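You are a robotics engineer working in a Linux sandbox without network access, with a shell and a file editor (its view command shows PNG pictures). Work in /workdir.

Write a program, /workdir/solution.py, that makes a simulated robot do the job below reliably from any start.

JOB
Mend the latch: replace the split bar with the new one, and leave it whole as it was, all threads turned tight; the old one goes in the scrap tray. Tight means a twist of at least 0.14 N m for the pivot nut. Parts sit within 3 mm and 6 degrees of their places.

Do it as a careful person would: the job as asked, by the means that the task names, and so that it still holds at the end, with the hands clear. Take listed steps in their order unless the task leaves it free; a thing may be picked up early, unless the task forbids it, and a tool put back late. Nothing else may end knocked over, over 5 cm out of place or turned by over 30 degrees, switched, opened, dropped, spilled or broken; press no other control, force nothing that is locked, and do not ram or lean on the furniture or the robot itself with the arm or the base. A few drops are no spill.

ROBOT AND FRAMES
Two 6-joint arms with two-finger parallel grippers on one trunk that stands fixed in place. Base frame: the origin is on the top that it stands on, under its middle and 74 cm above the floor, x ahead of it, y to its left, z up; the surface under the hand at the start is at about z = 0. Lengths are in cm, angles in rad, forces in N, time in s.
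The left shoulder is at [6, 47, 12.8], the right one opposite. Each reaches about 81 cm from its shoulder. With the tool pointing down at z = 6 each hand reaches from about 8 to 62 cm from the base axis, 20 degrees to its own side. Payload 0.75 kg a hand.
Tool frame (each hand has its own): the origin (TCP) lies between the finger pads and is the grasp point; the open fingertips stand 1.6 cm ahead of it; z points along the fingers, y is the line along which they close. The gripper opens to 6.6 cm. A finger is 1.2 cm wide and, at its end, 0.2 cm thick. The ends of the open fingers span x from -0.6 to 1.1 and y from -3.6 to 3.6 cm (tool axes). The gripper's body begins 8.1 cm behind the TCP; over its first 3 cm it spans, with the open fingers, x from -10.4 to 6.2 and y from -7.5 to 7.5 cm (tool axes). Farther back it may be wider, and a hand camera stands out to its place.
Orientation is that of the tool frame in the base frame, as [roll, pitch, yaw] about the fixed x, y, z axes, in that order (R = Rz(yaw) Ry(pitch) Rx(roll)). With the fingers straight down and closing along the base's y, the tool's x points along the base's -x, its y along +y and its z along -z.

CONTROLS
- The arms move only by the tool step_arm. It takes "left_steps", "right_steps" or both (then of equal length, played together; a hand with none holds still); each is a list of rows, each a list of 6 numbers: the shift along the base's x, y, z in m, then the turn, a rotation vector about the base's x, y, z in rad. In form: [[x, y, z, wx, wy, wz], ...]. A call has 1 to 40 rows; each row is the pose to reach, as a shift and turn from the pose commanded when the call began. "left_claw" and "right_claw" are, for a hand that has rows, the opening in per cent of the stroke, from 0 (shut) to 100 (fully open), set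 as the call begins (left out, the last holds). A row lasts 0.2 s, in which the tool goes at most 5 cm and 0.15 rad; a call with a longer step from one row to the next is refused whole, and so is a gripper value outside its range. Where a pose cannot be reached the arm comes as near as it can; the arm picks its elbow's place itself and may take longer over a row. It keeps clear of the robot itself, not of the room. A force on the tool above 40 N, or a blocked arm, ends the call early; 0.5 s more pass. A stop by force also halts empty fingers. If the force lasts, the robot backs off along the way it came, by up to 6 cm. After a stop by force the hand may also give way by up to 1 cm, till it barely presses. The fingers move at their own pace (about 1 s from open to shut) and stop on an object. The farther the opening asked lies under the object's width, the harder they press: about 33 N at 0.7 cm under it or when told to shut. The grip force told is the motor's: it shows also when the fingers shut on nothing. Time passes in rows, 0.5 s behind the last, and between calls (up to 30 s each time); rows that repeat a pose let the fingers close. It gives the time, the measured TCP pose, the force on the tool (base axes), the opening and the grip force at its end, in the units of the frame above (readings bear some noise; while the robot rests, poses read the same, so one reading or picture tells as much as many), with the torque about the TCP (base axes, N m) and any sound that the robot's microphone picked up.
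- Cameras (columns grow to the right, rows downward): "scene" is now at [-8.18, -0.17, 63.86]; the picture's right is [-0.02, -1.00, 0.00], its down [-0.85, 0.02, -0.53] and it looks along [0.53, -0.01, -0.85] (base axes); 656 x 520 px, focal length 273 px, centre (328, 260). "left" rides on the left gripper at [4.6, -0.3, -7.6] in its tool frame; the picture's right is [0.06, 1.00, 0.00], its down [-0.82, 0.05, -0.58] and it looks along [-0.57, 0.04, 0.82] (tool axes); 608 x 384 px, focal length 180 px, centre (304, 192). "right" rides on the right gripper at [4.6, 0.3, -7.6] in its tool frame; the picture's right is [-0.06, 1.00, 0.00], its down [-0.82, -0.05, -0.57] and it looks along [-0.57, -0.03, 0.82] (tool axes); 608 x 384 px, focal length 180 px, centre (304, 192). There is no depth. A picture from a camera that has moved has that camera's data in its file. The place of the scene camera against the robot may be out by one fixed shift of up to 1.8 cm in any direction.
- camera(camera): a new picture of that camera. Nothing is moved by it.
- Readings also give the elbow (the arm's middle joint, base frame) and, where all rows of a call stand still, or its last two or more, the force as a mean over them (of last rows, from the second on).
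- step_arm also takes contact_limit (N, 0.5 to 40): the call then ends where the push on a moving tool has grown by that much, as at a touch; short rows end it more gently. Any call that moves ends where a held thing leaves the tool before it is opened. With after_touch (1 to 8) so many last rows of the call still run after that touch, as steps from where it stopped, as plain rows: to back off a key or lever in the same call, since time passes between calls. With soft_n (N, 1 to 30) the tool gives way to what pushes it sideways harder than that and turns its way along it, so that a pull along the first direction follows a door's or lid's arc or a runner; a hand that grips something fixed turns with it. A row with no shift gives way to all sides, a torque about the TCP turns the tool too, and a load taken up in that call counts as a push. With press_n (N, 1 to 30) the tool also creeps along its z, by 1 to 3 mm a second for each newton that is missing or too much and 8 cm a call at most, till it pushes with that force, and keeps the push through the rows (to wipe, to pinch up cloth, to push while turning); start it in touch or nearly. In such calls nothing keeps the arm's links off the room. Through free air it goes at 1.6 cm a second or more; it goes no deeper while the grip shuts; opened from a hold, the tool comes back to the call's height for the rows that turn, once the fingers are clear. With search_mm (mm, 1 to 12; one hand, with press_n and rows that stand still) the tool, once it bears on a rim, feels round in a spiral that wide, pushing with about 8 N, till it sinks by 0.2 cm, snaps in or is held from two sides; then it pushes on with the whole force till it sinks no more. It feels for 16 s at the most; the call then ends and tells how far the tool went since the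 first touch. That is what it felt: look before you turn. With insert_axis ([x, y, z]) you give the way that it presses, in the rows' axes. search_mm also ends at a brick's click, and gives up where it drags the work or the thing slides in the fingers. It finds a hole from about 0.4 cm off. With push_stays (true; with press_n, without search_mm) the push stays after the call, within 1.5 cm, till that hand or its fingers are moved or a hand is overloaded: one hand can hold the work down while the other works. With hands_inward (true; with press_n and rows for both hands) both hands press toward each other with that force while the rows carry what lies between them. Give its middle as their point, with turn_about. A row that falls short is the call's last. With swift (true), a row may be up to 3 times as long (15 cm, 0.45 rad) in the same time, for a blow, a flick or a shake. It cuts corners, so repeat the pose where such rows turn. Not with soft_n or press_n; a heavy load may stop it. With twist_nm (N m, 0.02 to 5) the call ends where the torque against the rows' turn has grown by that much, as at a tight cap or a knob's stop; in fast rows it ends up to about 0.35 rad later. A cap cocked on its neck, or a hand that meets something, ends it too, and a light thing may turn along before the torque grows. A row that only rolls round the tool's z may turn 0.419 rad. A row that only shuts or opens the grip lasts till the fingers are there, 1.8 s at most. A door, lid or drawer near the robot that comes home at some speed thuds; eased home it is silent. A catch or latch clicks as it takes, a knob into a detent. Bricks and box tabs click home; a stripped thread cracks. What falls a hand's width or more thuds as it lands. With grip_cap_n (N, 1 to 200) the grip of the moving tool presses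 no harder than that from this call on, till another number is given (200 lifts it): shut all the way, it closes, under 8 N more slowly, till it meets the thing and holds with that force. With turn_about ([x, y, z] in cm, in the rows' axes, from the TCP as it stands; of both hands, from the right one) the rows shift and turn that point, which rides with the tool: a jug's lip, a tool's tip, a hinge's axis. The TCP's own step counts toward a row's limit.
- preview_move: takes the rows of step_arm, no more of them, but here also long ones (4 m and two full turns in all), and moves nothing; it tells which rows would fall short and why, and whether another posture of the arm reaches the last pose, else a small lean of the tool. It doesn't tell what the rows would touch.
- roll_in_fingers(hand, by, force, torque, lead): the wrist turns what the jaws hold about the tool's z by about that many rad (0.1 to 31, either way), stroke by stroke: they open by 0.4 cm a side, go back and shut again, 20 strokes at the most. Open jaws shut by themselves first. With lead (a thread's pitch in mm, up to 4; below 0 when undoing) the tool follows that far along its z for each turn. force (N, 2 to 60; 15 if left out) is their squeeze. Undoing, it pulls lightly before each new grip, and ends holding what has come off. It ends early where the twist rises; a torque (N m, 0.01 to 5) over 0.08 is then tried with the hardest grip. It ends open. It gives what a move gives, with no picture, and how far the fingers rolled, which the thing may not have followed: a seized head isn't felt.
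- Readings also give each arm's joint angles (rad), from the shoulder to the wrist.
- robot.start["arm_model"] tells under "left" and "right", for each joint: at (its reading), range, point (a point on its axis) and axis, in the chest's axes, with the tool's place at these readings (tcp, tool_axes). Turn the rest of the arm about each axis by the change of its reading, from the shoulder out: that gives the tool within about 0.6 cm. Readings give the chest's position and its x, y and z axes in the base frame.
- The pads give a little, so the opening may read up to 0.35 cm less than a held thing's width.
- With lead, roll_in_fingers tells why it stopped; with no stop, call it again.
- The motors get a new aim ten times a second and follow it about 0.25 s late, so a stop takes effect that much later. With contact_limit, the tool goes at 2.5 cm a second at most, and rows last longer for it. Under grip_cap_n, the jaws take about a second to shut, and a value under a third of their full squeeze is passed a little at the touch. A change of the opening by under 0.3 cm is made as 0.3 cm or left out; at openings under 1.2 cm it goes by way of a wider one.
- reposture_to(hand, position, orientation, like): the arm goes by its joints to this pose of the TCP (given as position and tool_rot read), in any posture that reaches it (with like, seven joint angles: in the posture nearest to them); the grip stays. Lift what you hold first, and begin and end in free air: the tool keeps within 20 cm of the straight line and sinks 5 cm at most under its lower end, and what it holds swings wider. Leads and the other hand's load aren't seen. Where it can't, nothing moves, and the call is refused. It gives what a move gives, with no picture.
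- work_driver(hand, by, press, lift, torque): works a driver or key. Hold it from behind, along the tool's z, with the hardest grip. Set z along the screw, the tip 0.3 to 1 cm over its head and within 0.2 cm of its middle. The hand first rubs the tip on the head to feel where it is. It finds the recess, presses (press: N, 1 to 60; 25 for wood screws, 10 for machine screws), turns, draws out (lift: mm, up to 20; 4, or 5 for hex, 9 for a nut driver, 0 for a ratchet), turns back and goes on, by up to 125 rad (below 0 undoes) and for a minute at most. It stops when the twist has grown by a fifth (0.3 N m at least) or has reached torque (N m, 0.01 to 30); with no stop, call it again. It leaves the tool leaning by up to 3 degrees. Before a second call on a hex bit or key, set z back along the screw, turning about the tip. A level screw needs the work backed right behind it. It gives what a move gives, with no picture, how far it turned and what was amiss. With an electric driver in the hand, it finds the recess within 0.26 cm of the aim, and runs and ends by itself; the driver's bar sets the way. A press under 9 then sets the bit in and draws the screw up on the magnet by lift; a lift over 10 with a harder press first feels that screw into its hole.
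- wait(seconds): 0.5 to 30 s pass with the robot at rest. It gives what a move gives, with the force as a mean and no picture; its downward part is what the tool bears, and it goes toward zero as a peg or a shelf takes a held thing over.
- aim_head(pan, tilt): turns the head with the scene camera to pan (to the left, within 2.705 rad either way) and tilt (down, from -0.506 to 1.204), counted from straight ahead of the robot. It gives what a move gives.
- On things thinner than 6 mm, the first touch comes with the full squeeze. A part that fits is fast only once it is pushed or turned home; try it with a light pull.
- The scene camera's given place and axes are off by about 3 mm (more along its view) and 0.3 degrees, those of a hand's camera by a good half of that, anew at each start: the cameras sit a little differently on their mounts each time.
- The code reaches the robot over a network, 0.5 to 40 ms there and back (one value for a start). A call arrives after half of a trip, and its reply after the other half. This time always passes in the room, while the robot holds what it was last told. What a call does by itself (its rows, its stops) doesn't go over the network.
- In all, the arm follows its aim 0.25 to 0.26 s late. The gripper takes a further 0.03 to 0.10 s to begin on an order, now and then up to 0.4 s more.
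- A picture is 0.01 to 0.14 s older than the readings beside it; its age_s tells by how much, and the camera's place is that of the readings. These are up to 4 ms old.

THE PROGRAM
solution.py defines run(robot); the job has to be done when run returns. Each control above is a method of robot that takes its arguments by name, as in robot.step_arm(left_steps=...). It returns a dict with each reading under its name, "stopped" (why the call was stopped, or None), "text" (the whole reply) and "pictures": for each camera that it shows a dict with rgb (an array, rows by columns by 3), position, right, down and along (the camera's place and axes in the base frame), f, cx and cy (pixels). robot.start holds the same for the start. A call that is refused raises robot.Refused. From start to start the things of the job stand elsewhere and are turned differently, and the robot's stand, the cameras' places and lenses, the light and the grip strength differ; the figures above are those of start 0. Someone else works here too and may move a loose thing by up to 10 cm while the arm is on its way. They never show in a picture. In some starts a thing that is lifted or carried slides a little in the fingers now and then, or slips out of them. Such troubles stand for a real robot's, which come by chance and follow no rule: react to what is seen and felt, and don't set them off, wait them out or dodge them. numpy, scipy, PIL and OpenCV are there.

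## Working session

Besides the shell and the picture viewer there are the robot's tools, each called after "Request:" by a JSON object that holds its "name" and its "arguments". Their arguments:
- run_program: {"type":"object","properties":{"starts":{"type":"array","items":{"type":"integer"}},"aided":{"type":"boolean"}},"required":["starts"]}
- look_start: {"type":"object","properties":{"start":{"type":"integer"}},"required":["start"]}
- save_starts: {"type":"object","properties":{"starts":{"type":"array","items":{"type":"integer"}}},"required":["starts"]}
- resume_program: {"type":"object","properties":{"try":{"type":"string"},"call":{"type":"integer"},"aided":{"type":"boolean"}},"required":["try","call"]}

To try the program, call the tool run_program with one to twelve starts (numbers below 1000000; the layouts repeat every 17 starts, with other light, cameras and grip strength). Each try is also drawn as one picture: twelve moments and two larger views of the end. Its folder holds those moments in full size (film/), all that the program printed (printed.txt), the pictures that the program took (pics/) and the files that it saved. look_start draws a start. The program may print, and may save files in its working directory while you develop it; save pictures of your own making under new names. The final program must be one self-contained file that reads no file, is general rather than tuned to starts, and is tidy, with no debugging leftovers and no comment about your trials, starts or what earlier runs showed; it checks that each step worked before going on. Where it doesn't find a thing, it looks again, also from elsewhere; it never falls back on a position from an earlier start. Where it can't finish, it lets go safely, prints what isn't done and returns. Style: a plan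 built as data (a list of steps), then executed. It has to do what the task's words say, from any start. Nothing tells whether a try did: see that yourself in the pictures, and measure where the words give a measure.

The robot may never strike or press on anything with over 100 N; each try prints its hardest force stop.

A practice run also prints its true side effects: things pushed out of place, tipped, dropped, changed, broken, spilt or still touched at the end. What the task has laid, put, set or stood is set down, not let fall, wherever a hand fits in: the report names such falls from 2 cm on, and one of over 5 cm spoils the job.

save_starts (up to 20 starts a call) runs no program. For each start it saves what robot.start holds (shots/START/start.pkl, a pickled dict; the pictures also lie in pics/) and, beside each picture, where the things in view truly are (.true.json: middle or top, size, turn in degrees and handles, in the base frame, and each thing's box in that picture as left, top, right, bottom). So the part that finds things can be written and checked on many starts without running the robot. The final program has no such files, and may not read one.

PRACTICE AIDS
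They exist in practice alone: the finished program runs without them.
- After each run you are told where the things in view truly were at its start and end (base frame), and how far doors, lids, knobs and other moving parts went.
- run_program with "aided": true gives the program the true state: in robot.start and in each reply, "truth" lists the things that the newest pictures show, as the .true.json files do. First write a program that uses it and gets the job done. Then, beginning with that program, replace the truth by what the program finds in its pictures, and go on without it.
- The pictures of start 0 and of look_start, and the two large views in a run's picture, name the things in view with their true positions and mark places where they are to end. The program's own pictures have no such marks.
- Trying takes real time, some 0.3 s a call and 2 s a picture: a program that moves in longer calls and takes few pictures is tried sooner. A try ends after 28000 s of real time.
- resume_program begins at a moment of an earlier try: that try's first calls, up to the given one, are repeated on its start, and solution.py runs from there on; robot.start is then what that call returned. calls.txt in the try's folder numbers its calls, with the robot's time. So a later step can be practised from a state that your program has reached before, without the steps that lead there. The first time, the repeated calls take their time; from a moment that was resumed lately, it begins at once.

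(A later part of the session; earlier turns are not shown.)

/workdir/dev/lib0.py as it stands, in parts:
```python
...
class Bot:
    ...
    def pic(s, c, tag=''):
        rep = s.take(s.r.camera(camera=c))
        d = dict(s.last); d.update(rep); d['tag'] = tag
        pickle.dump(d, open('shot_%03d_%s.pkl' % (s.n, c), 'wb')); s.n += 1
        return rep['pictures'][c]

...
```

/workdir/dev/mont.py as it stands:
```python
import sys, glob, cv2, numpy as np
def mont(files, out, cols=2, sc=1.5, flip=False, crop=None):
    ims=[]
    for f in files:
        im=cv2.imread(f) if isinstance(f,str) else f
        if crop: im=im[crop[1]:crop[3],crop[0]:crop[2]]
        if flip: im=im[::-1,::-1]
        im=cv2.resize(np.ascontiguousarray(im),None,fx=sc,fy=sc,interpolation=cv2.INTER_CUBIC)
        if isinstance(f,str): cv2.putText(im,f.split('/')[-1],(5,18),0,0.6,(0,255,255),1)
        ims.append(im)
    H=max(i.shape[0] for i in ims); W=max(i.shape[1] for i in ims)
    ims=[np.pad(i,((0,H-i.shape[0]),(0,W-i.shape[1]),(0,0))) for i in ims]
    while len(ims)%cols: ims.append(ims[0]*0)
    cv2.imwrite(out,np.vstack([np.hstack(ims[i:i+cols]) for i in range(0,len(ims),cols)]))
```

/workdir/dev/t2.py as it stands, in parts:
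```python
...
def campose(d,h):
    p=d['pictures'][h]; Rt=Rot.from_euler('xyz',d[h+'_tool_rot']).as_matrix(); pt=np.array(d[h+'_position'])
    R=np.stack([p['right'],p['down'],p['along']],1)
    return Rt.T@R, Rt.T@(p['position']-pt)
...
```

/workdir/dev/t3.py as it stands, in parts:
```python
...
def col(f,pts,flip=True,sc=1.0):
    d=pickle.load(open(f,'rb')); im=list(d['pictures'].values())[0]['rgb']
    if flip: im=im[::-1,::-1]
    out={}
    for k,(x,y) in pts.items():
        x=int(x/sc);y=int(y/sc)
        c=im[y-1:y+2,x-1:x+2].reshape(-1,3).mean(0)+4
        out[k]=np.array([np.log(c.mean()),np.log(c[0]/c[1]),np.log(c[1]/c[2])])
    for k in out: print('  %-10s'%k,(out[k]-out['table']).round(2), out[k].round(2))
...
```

View /workdir/v/a.png

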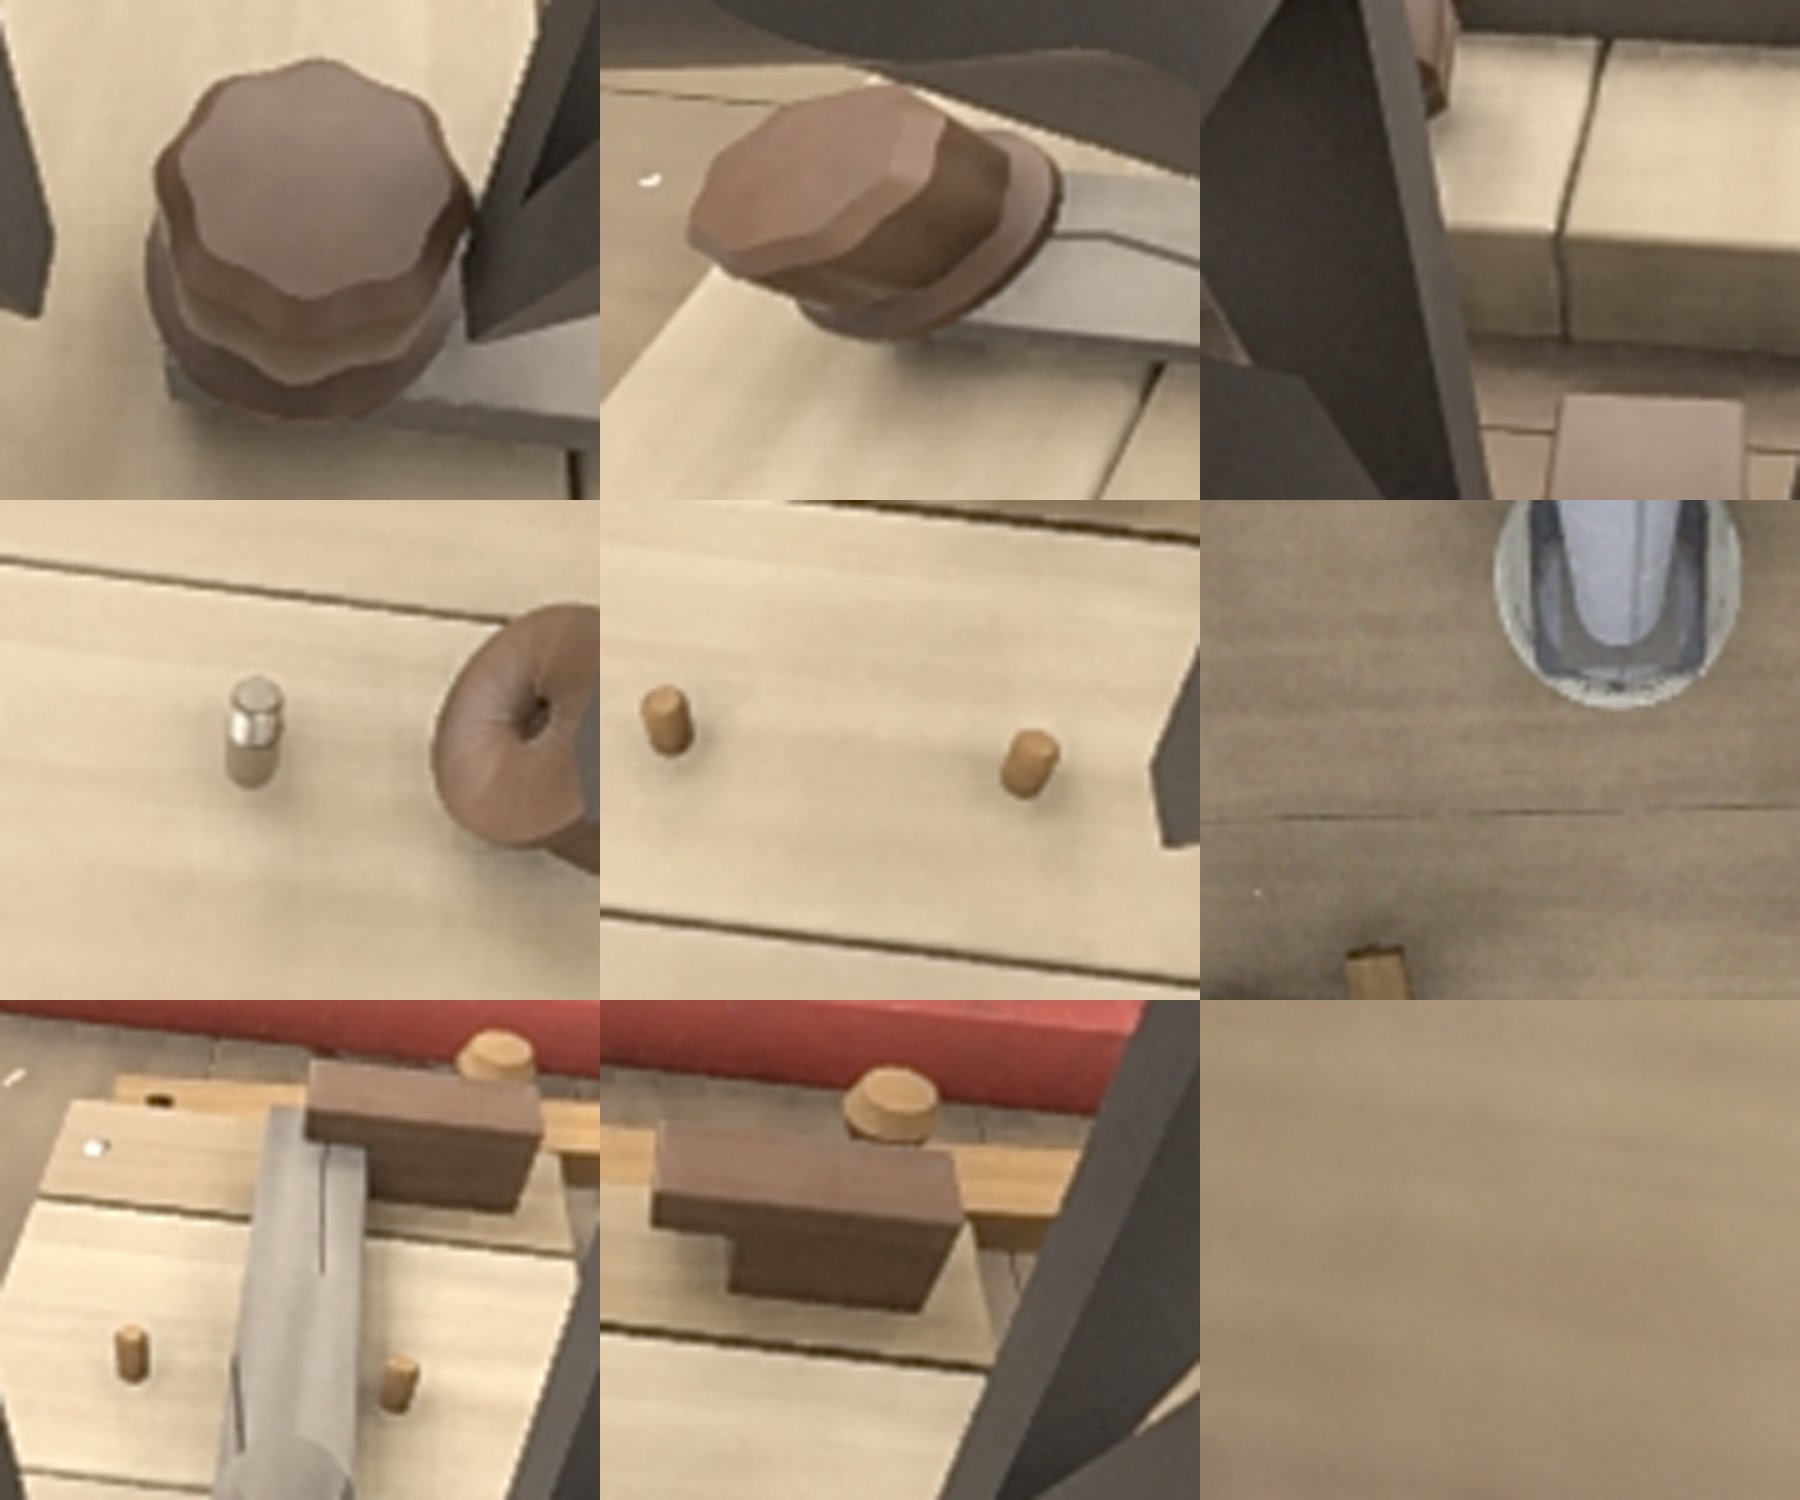

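```bash
mkdir -p /workdir/src; cd /workdir; cat > src/a_head.py <<'EOF'
"""Mend the door latch: swap the split bar for the new one.

Lengths are in cm and angles in rad. A pose is a 4x4 matrix in the base frame.
The arms' readings are too coarse for the fits, so solid models of the parts
are laid over the pictures: the latch board tells where a hand truly is, and a
part's outline tells how it lies on the bench or in the fingers.
"""
import cv2
import numpy as np
from scipy.spatial import ConvexHull
from scipy.spatial.transform import Rotation

DEG = np.pi / 180
UP = np.array([0.0, 0.0, 1.0])


# ---------------------------------------------------------------- poses

def pose(position=(0, 0, 0), rotation=None):
    result = np.eye(4)
    result[:3, 3] = position
    if rotation is not None:
        result[:3, :3] = rotation
    return result


def rotation(vector):
    return Rotation.from_rotvec(vector).as_matrix()


def rotvec(matrix):
    return Rotation.from_matrix(matrix[:3, :3]).as_rotvec()


def flat(x, y, z=0.0, yaw=0.0):
    """An upright pose."""
    return pose((x, y, z), rotation(UP * yaw))


def inverse(frame):
    return pose(-frame[:3, :3].T @ frame[:3, 3], frame[:3, :3].T)


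def apply(frame, points):
    return np.asarray(points, float) @ frame[:3, :3].T + frame[:3, 3]


def shifted(frame, shift):
    return pose(shift) @ frame


def turned(frame, vector, about):
    """The pose turned by a rotation vector about a point."""
    return pose(about, rotation(vector)) @ pose(-np.asarray(about, float)) @ frame


def heading(frame):
    return np.arctan2(frame[1, 0], frame[0, 0])


def tilt(frame):
    return np.arccos(np.clip(frame[2, 2], -1, 1))


def wrap(angle):
    return (angle + np.pi) % (2 * np.pi) - np.pi


def norm(vector):
    return float(np.linalg.norm(vector))

EOF
cat > src/b_models.py <<'EOF'

# ---------------------------------------------------------------- models

# Colours of level faces against the bench: log brightness, log red/green, log green/blue.
COLOURS = {
    "bench": (0.0, 0.0, 0.0),
    "plank": (0.55, -0.06, -0.05),
    "jamb": (0.25, 0.0, 0.05),
    "walnut": (-0.2, 0.08, -0.05),
    "beech": (0.2, 0.12, 0.2),
    "dowel": (-0.15, 0.16, 0.25),
    "grey": (0.1, -0.11, -0.15),
    "steel": (0.3, -0.07, -0.08),
    "red": (-0.3, 0.62, -0.1),
    "finger": (-1.0, -0.09, -0.15),
}
SIDE_SHADE = np.array([-0.9, 0.04, 0.08])
CHANNEL_WEIGHT = np.array([1.0, 4.0, 4.0])


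class Solid:
    """A convex piece of a thing, with points spread along its edges."""

    def __init__(self, corners, colour, spacing=0.25, traced=True):
        self.corners = np.asarray(corners, float)
        self.colour = np.array(COLOURS[colour])
        hull = ConvexHull(self.corners)
        self.planes, face = np.unique(hull.equations.round(5), axis=0, return_inverse=True)
        self.centre = self.corners.mean(0)
        self.radius = np.linalg.norm(self.corners - self.centre, axis=1).max()
        rows = []
        for i, j in np.ndindex(hull.neighbors.shape if traced else (0, 0)):
            one, other = face[i], face[hull.neighbors[i, j]]
            if one < other:
                a, b = self.corners[np.delete(hull.simplices[i], j)]
                count = max(1, round(norm(b - a) / spacing))
                rows += [[*(a + (b - a) * (k + 0.5) / count), *((b - a) / count),
                          *self.planes[one, :3], *self.planes[other, :3]] for k in range(count)]
        self.edges = np.array(rows).reshape(-1, 4, 3)


def box(xs, ys, zs, colour, **options):
    return Solid([(x, y, z) for x in xs for y in ys for z in zs], colour, **options)


def lathe(x, y, profile, colour, sides=20, **options):
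    """An upright round piece; the profile lists (height, radius)."""
    angles = np.arange(sides) * 2 * np.pi / sides
    return Solid([(x + r * np.cos(a), y + r * np.sin(a), z) for z, r in profile for a in angles],
                 colour, **options)


class Model:
    """The solids of a thing, and dark seams on it as pairs of end points."""

    def __init__(self, solids, seams=()):
        self.solids = solids
        self.corners = np.vstack([solid.corners for solid in solids])
        rows = []
        for a, b in np.array(seams, float):
            count = round(norm(b - a) / 0.35)
            rows += [[a + (b - a) * (k + 0.5) / count, (b - a) / count] for k in range(count)]
        self.seams = np.array(rows).reshape(-1, 2, 3)


def make_models(G):
    bx=G['bx']
    board = Model(
        [box((-bx, bx), (G['g3']+G['gw'], G['y1']), (0, 2.2), "plank", spacing=0.35),
         box((-bx, bx), (G['y0'], G['g3']-G['gw']), (0, 2.2), "jamb", spacing=0.35),
         box((G['k0'], G['k1']), (G['ky']-1.2, G['ky']+1.2), (2.2, 4.9), "walnut"),
         box((G['k0'], G['k2']), (G['ky']-1.2, G['ky']+1.2), (G['kz'], 4.9), "walnut"),
         lathe(G['p0'], G['py'], [(2.2, G['pr']), (G['pz']-0.2, G['pr']), (G['pz'], G['pr']-0.12)], "dowel", 12),
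         lathe(G['p1'], G['py'], [(2.2, G['pr']), (G['pz']-0.2, G['pr']), (G['pz'], G['pr']-0.12)], "dowel", 12),
         lathe(0, 0, [(2.2, 0.4), (G['sz'], 0.4)], "steel", 12, traced=False)],
        [((-bx+.1, y, 2.2), (bx-.1, y, 2.2)) for y in (G['g1'], G['g2'], G['g3'])])
    def bar(colour):
        return Model([box((-1.4, 1.4), (-25.5, 1.5), (0, G['bz']), colour, spacing=0.35),
                      lathe(0, -12, [(G['bz'], G['nr']), (G['kn0'], G['nr'])], colour, 12),
                      lathe(0, -12, [(G['kn0'], G['nr']), (G['kn1'], G['kr']), (4.0, G['kt'])], colour)])
    staple = Model([box((-4.2, 4.2), (-1.2, 1.2), (G['sg'], 2.7), "walnut"),
                    box((-4.2, -G['sl']), (-1.2, 1.2), (0, 2.7), "walnut"),
                    box((G['sl'], 4.2), (-1.2, 1.2), (0, 2.7), "walnut")])
    nut = Model([lathe(0, 0, [(0, G['fr']), (G['fz'], G['fr'])], "walnut", 32),
                 lathe(0, 0, [(G['fz'], G['r']), (G['cz'], G['r']), (G['tz'], G['tr'])], "walnut", 32)])
    return {'board': board, 'old bar': bar('grey'), 'new bar': bar('beech'), 'staple': staple, 'nut': nut}

GEO = dict(bx=7.5, y1=5.0, y0=-27.0, g1=-4.0, g2=-13.0, g3=-22.2, gw=0.2, k0=-5.9, k1=-1.5, k2=0.4, ky=-24.6, kz=3.85,
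           p0=-2.5, p1=3.7, py=-16.0, pr=0.4, pz=3.3, sz=4.7, bz=1.5, nr=0.6, kn0=2.3, kn1=3.4, kr=1.2, kt=0.9,
           sg=1.65, sl=2.0, fr=1.8, fz=0.3, r=1.47, cz=2.25, tz=2.5, tr=1.25)
MODELS = make_models(GEO)
MODELS["fingers"] = None

FINGER_OUTLINE = [(0.7, 0, 1.8), (-0.7, 0, 1.8), (0.7, 0.3, 1.8), (-0.7, 0.3, 1.8),
                  (-3.1, 0.6, -5.2), (-3.1, 3.0, -5.2), (2.1, 2.5, -3.6), (1.5, 0.5, -3.6)]
KNUCKLE_OUTLINE = [(x, y, z) for y in (0.6, 3.4) for x, z in
                   ((2.2, -3.4), (2.7, -4.5), (2.4, -5.8), (1.4, -7.5), (-2.6, -7.5), (-2.6, -5))]
FINGERS = {side: Model([Solid(np.array(outline) * (1, side, 1), "finger", traced=False)
                        for outline in (FINGER_OUTLINE, KNUCKLE_OUTLINE)]) for side in (-1, 1)}

EOF
cat > src/c_vision.py <<'EOF'

# ---------------------------------------------------------------- vision

class Picture:
    """A picture and its camera, whose axes are right, down and along."""

    def __init__(self, data, camera=None):
        self.rgb = data["rgb"].astype(np.float32) + 6
        self.size = np.array(self.rgb.shape[1::-1])
        self.f = data["f"]
        self.middle = np.array([data["cx"], data["cy"]]) - 0.5
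        axes = np.column_stack([data["right"], data["down"], data["along"]])
        self.camera = camera if camera is not None else pose(
            data["position"], Rotation.from_matrix(axes).as_matrix())
        self.smooth = cv2.GaussianBlur(self.rgb, (0, 0), 0.8)
        self.cache = {}

    def project(self, points):
        local = (points - self.camera[:3, 3]) @ self.camera[:3, :3]
        depth = np.maximum(local[..., 2:], 0.5)
        return self.middle + self.f * local[..., :2] / depth, depth[..., 0]

    def rays(self, pixels):
        local = np.column_stack([(pixels - self.middle) / self.f, np.ones(len(pixels))])
        return local @ self.camera[:3, :3].T

    def inside(self, pixels, margin=4):
        return np.all((pixels > margin) & (pixels < self.size - 1 - margin), axis=-1)

    def slopes(self, blur):
        """Colour gradients and a dark-line response, about one for a unit step."""
        if blur not in self.cache:
            colours = cv2.GaussianBlur(tones(self.smooth), (0, 0), blur)
            gain = 2.5 * np.hypot(blur, 1.2)
            slopes = [cv2.Sobel(colours, cv2.CV_32F, *order, ksize=3) * (gain / 8)
                      for order in ((1, 0), (0, 1))]
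            line = cv2.Laplacian(colours[..., 0], cv2.CV_32F) * (gain ** 3 / 6)
            self.cache[blur] = np.dstack(slopes + [line])
        return self.cache[blur]


def tones(rgb):
    red, green, blue = np.moveaxis(np.log(rgb), -1, 0)
    return np.stack([(red + green + blue) / 3, red - green, green - blue], -1)


def sample(image, pixels):
    grid = pixels.astype(np.float32)
    return cv2.remap(image, grid[..., 0], grid[..., 1], cv2.INTER_LINEAR,
                     borderMode=cv2.BORDER_REPLICATE)


def cast(picture, pixels, things):
    """Depth and expected colour at these pixels; things are (model, pose) pairs."""
    rays = picture.rays(pixels)
    depths = np.full(len(rays), np.inf)
    colours = np.zeros((len(rays), 3))
    for model, place in things:
        origin = apply(inverse(place), picture.camera[:3, 3])
        local = rays @ place[:3, :3]
        units = local / np.linalg.norm(local, axis=1, keepdims=True)
        for solid in model.solids:
            offset = solid.centre - origin
            near = np.flatnonzero(offset @ offset - (units @ offset) ** 2 < solid.radius ** 2)
            if not len(near):
                continue
            rate = local[near] @ solid.planes[:, :3].T
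            rate[np.abs(rate) < 1e-9] = 1e-9
            reach = -(solid.planes[:, :3] @ origin + solid.planes[:, 3]) / rate
            entries = np.where(rate < 0, reach, -np.inf)
            entry, leave = entries.max(1), np.where(rate > 0, reach, np.inf).min(1)
            hit = (entry < leave) & (entry > 0) & (entry < depths[near])
            upward = solid.planes[entries.argmax(1)[hit], :3] @ place[2, :3]
            depths[near[hit]] = entry[hit]
            colours[near[hit]] = solid.colour + np.outer(1 - np.maximum(upward, 0), SIDE_SHADE)
    return depths, colours


class Outline:
    """The visible edge points of a thing, each with the colour step expected across it."""

    def __init__(self, picture, model, place, others):
        eye = apply(inverse(place), picture.camera[:3, 3])
        edges = np.concatenate([solid.edges for solid in model.solids])
        facing = np.einsum("nkj,nj->nk", edges[:, 2:], eye - edges[:, 0]) > 0
        sharp = np.einsum("nj,nj->n", edges[:, 2], edges[:, 3]) < 0.5
        keep = (facing[:, 0] != facing[:, 1]) | (facing.all(1) & sharp)
        local = np.concatenate([edges[keep, :2], model.seams])
        seam = np.arange(len(local)) >= keep.sum()
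        points = apply(place, local[:, 0])
        pixels, depth = picture.project(points)
        along = picture.project(apply(place, local.sum(1)))[0] - pixels
        length = np.linalg.norm(along, axis=1) + 1e-9
        normal = along[:, ::-1] * (1, -1) / length[:, None]
        offsets = np.array([-5.0, -1.5, 1.5, 5.0])
        probes = pixels + offsets[:, None, None] * normal
        depths, colours = cast(picture, probes.reshape(-1, 2), [(model, place)] + others)
        depths, colours = depths.reshape(4, -1), colours.reshape(4, -1, 3)
        slack = 0.15 + np.abs(offsets)[:, None] * 3 * depth / picture.f
        step = (colours[2] - colours[1]) * CHANNEL_WEIGHT
        contrast = np.linalg.norm(step, axis=1)
        keep = (picture.inside(pixels) & (depth > 1) & np.all(depths > depth - slack, axis=0)
                & np.where(seam, contrast < 0.6, contrast > 0.25))
        self.local, self.points, self.normal = local[keep, 0], points[keep], normal[keep]
        self.seam = seam[keep]
        self.weight = np.minimum(length[keep] / 5, 1)
        self.direction = step[keep] * CHANNEL_WEIGHT / np.maximum(contrast[keep, None], 0.25)
        self.direction[self.seam] = (1, 0, 0)
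        self.contrast = np.where(seam, 0.3, np.clip(0.5 * contrast, 0.2, 0.35))[keep]

    def scores(self, picture, points, blur):
        """How well the picture bears out each of many placings of the points."""
        pixels = picture.project(points)[0]
        index = np.clip(np.rint(pixels), 0, picture.size - 1).astype(int)
        wanted = np.column_stack([self.direction * self.normal[:, :1],
                                  self.direction * self.normal[:, 1:], np.zeros(len(self.seam))])
        wanted[self.seam] = (0, 0, 0, 0, 0, 0, 1)
        found = np.einsum("hnk,nk->hn", picture.slopes(blur)[index[..., 1], index[..., 0]],
                          (wanted / self.contrast[:, None]).astype(np.float32))
        found = np.tanh(np.maximum(found, -0.3)) * picture.inside(pixels, 0)
        return found @ self.weight / self.weight.sum()

    def measure(self, picture, pixels, reach):
        """The distance from each pixel to its edge along the normal, and that edge's strength."""
        offsets = np.arange(-reach - 2.5, reach + 2.6, 0.5)
        tangent = self.normal[:, ::-1] * (1, -1)
        line = pixels[:, None] + offsets[:, None] * self.normal[:, None]
        profile = sum(sample(picture.smooth, line + k * tangent[:, None]) for k in (-1.5, 0, 1.5))
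        red, green, blue = np.moveaxis(profile / profile.mean(1, keepdims=True), -1, 0)
        profile = np.einsum("knm,nk->nm", np.array([(red + green + blue) / 3, red - green,
                                                    green - blue]), self.direction)
        response = np.where(self.seam[:, None],
                            (profile[:, :-8] + profile[:, 8:] - 2 * profile[:, 4:-4]),
                            (profile[:, 6:-2] - profile[:, 2:-6]) * 1.7) / self.contrast[:, None]
        before, middle, after = response[:, :-2], response[:, 1:-1], response[:, 2:]
        offsets = offsets[5:-5]
        merit = np.tanh(middle / 1.5) * np.exp(-0.5 * (offsets / reach) ** 2)
        merit[(middle < before) | (middle < after)] = 0
        rows, best = np.arange(len(pixels)), merit.argmax(1)
        before, middle, after = before[rows, best], middle[rows, best], after[rows, best]
        nudge = 0.25 * (after - before) / np.maximum(2 * middle - before - after, 1e-6)
        strength = np.where(merit[rows, best] > 0, np.clip((middle - 0.25) / 0.5, 0, 1), 0)
        return offsets[best] + np.clip(nudge, -0.5, 0.5), strength


class Fit:
    """A thing's pose in a picture. Support is the share of its outline that was found."""

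    def __init__(self, place, support=0.0, extent=0.0, spread=None):
        self.pose, self.support, self.extent, self.spread = place, support, extent, spread


def fit(picture, model, guess, pivot, spread, others=(), carried=(), search=True):
    """Lay a model over a picture.

    The guess may be off by `spread`: shifts along and turns about the axes of
    the pose `pivot`. `others` stay where they are; `carried` move with the model.
    """
    spread = np.asarray(spread, float)

    def motion(change):
        return pivot @ pose(change[:3], rotation(change[3:])) @ inverse(pivot)

    def trace(change):
        move = motion(change)
        return Outline(picture, model, move @ guess,
                       list(others) + [(thing, move @ place) for thing, place in carried])

    def placings(outline, changes):
        points = apply(inverse(pivot) @ guess, outline.local)
        moved = points @ rotation(changes[:, 3:]).transpose(0, 2, 1) + changes[:, None, :3]
        return apply(pivot, moved)

    def refine(change, reaches):
        for reach in reaches:
            outline = trace(change)
            if outline.weight.sum() < 4:
                return Fit(guess), -1.0
            nudged = change + np.vstack([np.zeros(6), np.eye(6) * 1e-4])
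            pixels = picture.project(placings(outline, nudged))[0]
            slope = np.einsum("knj,nj->nk", pixels[1:] - pixels[0], outline.normal) / 1e-4
            distance, strength = outline.measure(picture, pixels[0], reach)
            step = np.zeros(6)
            for scale in (reach, reach / 2, reach / 3, reach / 4):
                miss = distance - slope @ step
                weight = outline.weight * strength / (1 + (miss / scale) ** 2) ** 2 / 1.5
                certainty = slope.T @ (slope * weight[:, None]) + np.diag(spread ** -2)
                step = np.linalg.solve(certainty, slope.T @ (weight * distance) - change / spread ** 2)
            change = change + step
        found = outline.weight @ (strength * np.exp(-(miss / 1.5) ** 4))
        result = Fit(motion(change) @ guess, found / outline.weight.sum(), found,
                     np.sqrt(np.diag(np.linalg.inv(certainty))))
        result.change = change; result.debug = (outline, pixels[0], distance, strength, miss)
        return result, result.support - 0.004 * np.sum((change / spread) ** 2)

    starts = [np.zeros(6)]
    outline = trace(starts[0])
    if search and outline.weight.sum() >= 4:
        random = np.random.default_rng(0)
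        changes = random.normal(size=(1500, 6)) * spread
        for blur, width in ((5, 0.4), (3.5, 0.2), (2, 0.1), (1, 0)):
            scores = (outline.scores(picture, placings(outline, changes), blur)
                      - 0.004 * np.sum((changes / spread) ** 2, axis=1))
            best = changes[np.argsort(-scores)[:25]]
            changes = np.vstack([best, np.repeat(best, 30, axis=0)
                                 + random.normal(size=(750, 6)) * spread * width])
        starts.append(best[0])
    return max((refine(start, (6, 4, 3, 2.5)) for start in starts), key=lambda pair: pair[1])[0]

EOF
cat > dev/vt.py <<'EOF'
import sys, glob, pickle, time
sys.path.insert(0,'/workdir/dev')
from mont import mont
for _f in ('a_head','b_models','c_vision'): exec(open(f'/workdir/src/{_f}.py').read())
def tool(d,h): return pose(d[h+'_position'],Rotation.from_euler('xyz',d[h+'_tool_rot']).as_matrix())
def fingers(T,w): return [(FINGERS[s], T@pose((0,s*w/2,0))) for s in (-1,1)]
def tpose(t):
    c=np.array(t['centre']); y=t['yaw']*DEG+np.pi/2
    n=t['name']
    if n in('split bar','new bar'): return flat(*c,y)@pose((0,12,-2))
    if n=='latch staple': return flat(*c,y)@pose((0,0,-1.35))
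    if n=='pivot nut': return flat(*c,y)@pose((0,0,-1.25))
NAMES={'split bar':'old bar','new bar':'new bar','latch staple':'staple','pivot nut':'nut'}
def draw(pic,fits,sc=1.5,things=()):
    im=cv2.resize(np.clip(pic.rgb[...,::-1]-6,0,255).astype('u1'),None,fx=sc,fy=sc,interpolation=cv2.INTER_CUBIC)
    for r in fits:
        if not hasattr(r,'debug'): continue
        o,px,dist,st,miss=r.debug
        for p,n,d,s,m in zip(px,o.normal,dist,st,miss):
            q=(p+n*(d-m)+.5)*sc-.5
            cv2.circle(im,tuple((q*16).astype(int)),16,(0,255,0) if s>.5 and abs(m)<1 else ((0,0,255) if s<=.5 else (255,0,255)),-1,cv2.LINE_AA,4)
    return im
EOF
cat > dev/t4.py <<'EOF'
exec(open('/workdir/dev/vt.py').read())
np.set_printoptions(precision=2,suppress=True,linewidth=200)
BOARD=flat(37.7,18)
data=[]
sel=[('003',[0,1,2]),('004',[0,1,2,25,26]),('005',[12,13,16,17,18,19,20,22,25]),('006',[4,5,6,7,8,9,10,12,14]),('007',[3,4,5,6,12,22,23,24,25,26,28])]
ims=[]
for r,idx in sel:
    fs=sorted(glob.glob(f'runs/{r}_start0/shot*.pkl'))
    for i in idx:
        if i>=len(fs): continue
        d=pickle.load(open(fs[i],'rb')); h=list(d['pictures'])[0]
        if h=='scene': continue
        T=tool(d,h); pic=Picture(d['pictures'][h])
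        things={NAMES[t['name']]:tpose(t) for t in d['truth'] if t['name'] in NAMES and t['tilt']<20}
        t0=time.time()
        res=fit(pic,MODELS['board'],BOARD,T,[.6,.6,.6,3*DEG,3*DEG,3*DEG],fingers(T,d[h+'_width']),[(MODELS[k],v) for k,v in things.items()])
        Tt=BOARD@inverse(res.pose)@T
        print(r,i,h,T[:3,3],'yaw %4.0f'%(wrap(heading(T)-np.pi)/DEG),'sup %.2f ext %3.0f'%(res.support,res.extent),'dp',Tt[:3,3]-T[:3,3],'dr',rotvec(Tt@inverse(T))/DEG,'tool',rotvec(inverse(T)@Tt)/DEG,'sd',res.spread[:3],res.spread[3:]/DEG,'%.1fs'%(time.time()-t0))
        im=draw(pic,[res],1.05); cv2.putText(im,f'{r} {i}',(5,20),0,.6,(0,255,255),2); ims.append(im)
        data.append((fs[i],h,Tt,res.support))
pickle.dump(data,open('dev/board_fits.pkl','wb'))
mont(ims[::3][:12],'v/a.png',3,1)
EOF
python3 dev/t4.py
```

```text
003 0 left [37.32 18.17  9.73] yaw   -0 sup 0.98 ext 148 dp [-0.39  0.05 -0.06] dr [-0.09  1.7   2.91] tool [ 0.1   1.71 -2.91] sd [0.05 0.03 0.03] [0.14 0.3  0.11] 0.4s
003 1 left [37.47 18.11  6.06] yaw    0 sup 0.98 ext  84 dp [-0.27  0.14 -0.  ] dr [-0.22  1.73  3.26] tool [ 0.23  1.73 -3.26] sd [0.03 0.04 0.02] [0.19 0.27 0.29] 0.2s
003 2 left [37.95 17.63  5.06] yaw  134 sup 0.83 ext  85 dp [-0.07 -0.03  0.04] dr [-0.25  3.38  2.63] tool [-2.67 -2.11 -2.61] sd [0.03 0.03 0.02] [0.18 0.32 0.09] 0.2s
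004 0 left [37.52 18.01  9.85] yaw  -90 sup 0.83 ext 184 dp [-0.13 -0.09  0.1 ] dr [-0.    2.17  2.94] tool [ 2.18  0.01 -2.93] sd [0.02 0.09 0.03] [0.44 0.12 0.1 ] 0.5s
004 1 left [37.41 17.99  6.01] yaw  -90 sup 0.80 ext 154 dp [ 0.31  0.04 -0.34] dr [-1.11  2.55  3.07] tool [ 2.56 -1.12 -3.06] sd [0.01 0.05 0.02] [0.31 0.08 0.12] 0.5s
004 2 left [37.73 16.82  6.13] yaw   87 sup 0.98 ext  86 dp [-0.35  0.08  0.07] dr [-1.03  1.71  3.02] tool [-1.62  1.11 -3.04] sd [0.03 0.23 0.03] [1.58 0.41 0.24] 0.2s
004 25 left [37.49 18.    6.83] yaw  -90 sup 0.81 ext 154 dp [ 0.33  0.05 -0.4 ] dr [-1.32  2.56  3.02] tool [ 2.56 -1.32 -3.02] sd [0.01 0.06 0.02] [0.34 0.09 0.12] 0.4s
004 26 left [37.75 16.83  7.05] yaw   86 sup 0.99 ext  87 dp [-0.29  0.07  0.11] dr [-0.85  2.2   3.03] tool [-2.16  1.01 -3.01] sd [0.04 0.25 0.03] [1.61 0.43 0.21] 0.2s
005 12 left [37.65 17.36 11.04] yaw  -90 sup 0.82 ext 161 dp [-0.15 -0.15  0.07] dr [0.13 2.23 2.8 ] tool [ 2.26  0.12 -2.77] sd [0.03 0.09 0.04] [0.43 0.13 0.11] 0.5s
005 13 left [37.83 18.19 11.61] yaw   -0 sup 0.96 ext 133 dp [-0.45  0.03 -0.1 ] dr [-0.12  1.65  2.78] tool [ 0.1   1.79 -2.69] sd [0.07 0.05 0.05] [0.18 0.36 0.16] 0.2s
005 16 left [37.7  17.56  9.28] yaw   -0 sup 0.97 ext 135 dp [-0.38  0.08 -0.04] dr [-0.05  1.68  2.96] tool [ 0.05  1.65 -2.97] sd [0.05 0.03 0.03] [0.13 0.29 0.17] 0.3s
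005 17 left [38.43  1.65  8.67] yaw    0 sup 0.76 ext 222 dp [-0.25  0.71 -0.02] dr [-0.64  1.91  2.33] tool [ 0.64  1.92 -2.32] sd [0.04 0.03 0.02] [0.11 0.27 0.07] 0.4s
005 18 left [38.29  1.58  5.19] yaw    0 sup 0.73 ext 143 dp [ 0.11  0.63 -0.08] dr [-0.42  2.78  2.26] tool [ 0.4   2.77 -2.28] sd [0.03 0.02 0.01] [0.1  0.19 0.16] 0.3s
005 19 left [38.24  1.48  5.2 ] yaw    0 sup 0.71 ext 138 dp [-0.01  0.72 -0.11] dr [-0.43  3.09  3.03] tool [ 0.43  3.07 -3.06] sd [0.02 0.02 0.02] [0.1  0.27 0.08] 0.3s
005 20 left [38.22  1.49  5.21] yaw   -0 sup 0.71 ext 134 dp [ 0.12  0.63 -0.08] dr [-0.37  2.64  2.18] tool [ 0.38  2.62 -2.2 ] sd [0.04 0.03 0.02] [0.09 0.2  0.24] 0.3s
005 22 left [38.22  1.46  5.79] yaw   -0 sup 0.77 ext 158 dp [ 0.    0.71 -0.12] dr [-0.48  3.02  2.97] tool [ 0.49  3.01 -2.98] sd [0.03 0.02 0.02] [0.1  0.26 0.08] 0.3s
005 25 left [37.95  1.54  7.64] yaw   -0 sup 0.80 ext 230 dp [-0.16  0.71 -0.02] dr [-0.67  2.22  2.46] tool [ 0.71  2.23 -2.43] sd [0.03 0.03 0.03] [0.13 0.3  0.08] 0.4s
006 4 left [22.09 11.61  3.03] yaw   -0 sup 0.84 ext  24 dp [-0.14  0.6  -0.31] dr [0.14 0.26 2.78] tool [-0.16  0.25 -2.79] sd [0.49 0.21 0.33] [1.14 2.29 1.08] 0.2s
006 5 left [22.05 11.8   7.33] yaw   -0 sup 0.90 ext  70 dp [ 0.22  0.54 -0.58] dr [0.67 1.78 3.13] tool [-0.65  1.83 -3.11] sd [0.19 0.12 0.3 ] [0.39 0.53 0.42] 0.3s
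006 6 left [38.14 11.41 10.38] yaw  -90 sup 0.85 ext 197 dp [-0.02  0.07  0.09] dr [0.56 2.66 2.78] tool [ 2.69  0.51 -2.76] sd [0.03 0.07 0.03] [0.37 0.13 0.16] 0.6s
006 7 left [37.86 11.69  4.18] yaw  -90 sup 0.77 ext 181 dp [ 0.25  0.17 -0.14] dr [-0.26  2.86  3.1 ] tool [ 2.83 -0.22 -3.12] sd [0.01 0.03 0.01] [0.21 0.06 0.11] 0.4s
006 8 left [37.81 11.74  4.1 ] yaw  -90 sup 0.78 ext 139 dp [ 0.24  0.18 -0.16] dr [-0.24  2.85  3.09] tool [ 2.86 -0.19 -3.09] sd [0.01 0.04 0.01] [0.33 0.07 0.15] 0.4s
006 9 left [38.09 11.76  4.09] yaw  -87 sup 0.82 ext 135 dp [ 0.22  0.19 -0.13] dr [-0.2   2.69  3.13] tool [ 2.7  -0.02 -3.13] sd [0.01 0.05 0.01] [0.38 0.08 0.15] 0.3s
006 10 left [38.35 11.88  4.08] yaw  -84 sup 0.88 ext 127 dp [ 0.23  0.2  -0.13] dr [-0.2   2.74  3.15] tool [ 2.77  0.1  -3.13] sd [0.01 0.05 0.01] [0.42 0.08 0.14] 0.3s
006 12 left [38.39 11.9   4.5 ] yaw  -84 sup 0.89 ext 128 dp [ 0.22  0.16 -0.16] dr [-0.29  2.64  3.1 ] tool [ 2.7  -0.01 -3.06] sd [0.01 0.06 0.01] [0.43 0.08 0.14] 0.3s
006 14 left [38.38 11.94  5.87] yaw  -84 sup 0.90 ext 120 dp [ 0.28  0.14 -0.29] dr [-0.6   2.59  2.95] tool [ 2.71 -0.31 -2.89] sd [0.02 0.07 0.02] [0.47 0.09 0.15] 0.3s
007 3 left [37.1  11.8  12.61] yaw  -90 sup 0.89 ext 238 dp [-0.04  0.01  0.09] dr [0.61 2.63 2.63] tool [ 2.57  0.6  -2.7 ] sd [0.03 0.1  0.04] [0.42 0.14 0.15] 0.6s
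007 4 left [38.21  4.07  8.83] yaw  -90 sup 0.92 ext 253 dp [0.03 0.4  0.09] dr [0.68 2.45 2.55] tool [ 2.45  0.68 -2.55] sd [0.03 0.05 0.02] [0.33 0.14 0.16] 0.5s
007 5 left [37.47 19.54  8.55] yaw  -90 sup 0.84 ext 240 dp [-0.04 -0.11  0.08] dr [-0.03  2.58  3.06] tool [ 2.6  -0.08 -3.05] sd [0.02 0.07 0.04] [0.35 0.1  0.11] 0.7s
007 6 left [37.86 11.45  9.35] yaw  137 sup 0.79 ext 184 dp [-0.08  0.16 -0.05] dr [-0.58  3.23  2.16] tool [-2.72 -1.95 -2.06] sd [0.05 0.04 0.03] [0.18 0.37 0.07] 0.4s
007 12 left [37.36 10.92  9.39] yaw  136 sup 0.77 ext 171 dp [-0.15  0.23 -0.08] dr [-0.74  2.75  2.16] tool [-2.55 -1.46 -2.03] sd [0.05 0.04 0.03] [0.21 0.39 0.07] 0.4s
007 22 right [37.42 -8.28 11.48] yaw   89 sup 0.88 ext 228 dp [ 0.31 -0.15 -0.01] dr [-2.17 -0.56  0.03] tool [0.58 2.16 0.02] sd [0.02 0.07 0.06] [0.34 0.16 0.15] 0.7s
007 23 right [38.9  -3.76  9.34] yaw   90 sup 0.83 ext 315 dp [ 0.24 -0.11 -0.12] dr [-2.23 -0.91 -0.33] tool [0.93 2.22 0.32] sd [0.01 0.04 0.02] [0.25 0.1  0.09] 0.6s
007 24 right [35.31 -5.16  8.7 ] yaw    1 sup 0.88 ext 292 dp [ 0.03 -0.38 -0.16] dr [-1.89 -1.36 -0.08] tool [ 1.91 -1.33  0.16] sd [0.03 0.02 0.04] [0.19 0.25 0.07] 0.6s
007 25 right [ 36.63 -11.31   7.37] yaw   -0 sup 0.86 ext 192 dp [ 0.13 -0.35  0.06] dr [-2.39 -0.11  0.28] tool [ 2.39 -0.11 -0.28] sd [0.03 0.02 0.05] [0.14 0.21 0.14] 0.5s
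007 26 right [ 36.83 -11.86   7.85] yaw -125 sup 0.87 ext 212 dp [ 0.04 -0.06  0.01] dr [-1.58 -0.14  0.24] tool [-1.03 -1.21 -0.22] sd [0.03 0.02 0.04] [0.24 0.33 0.12] 0.5s
007 28 right [ 30.33 -21.53  13.92] yaw   -1 sup 0.66 ext 111 dp [-0.91 -0.25  0.22] dr [-2.3  -1.75 -2.4 ] tool [ 2.17 -1.72  2.53] sd [0.18 0.1  0.24] [0.33 0.65 0.32] 0.3s
```

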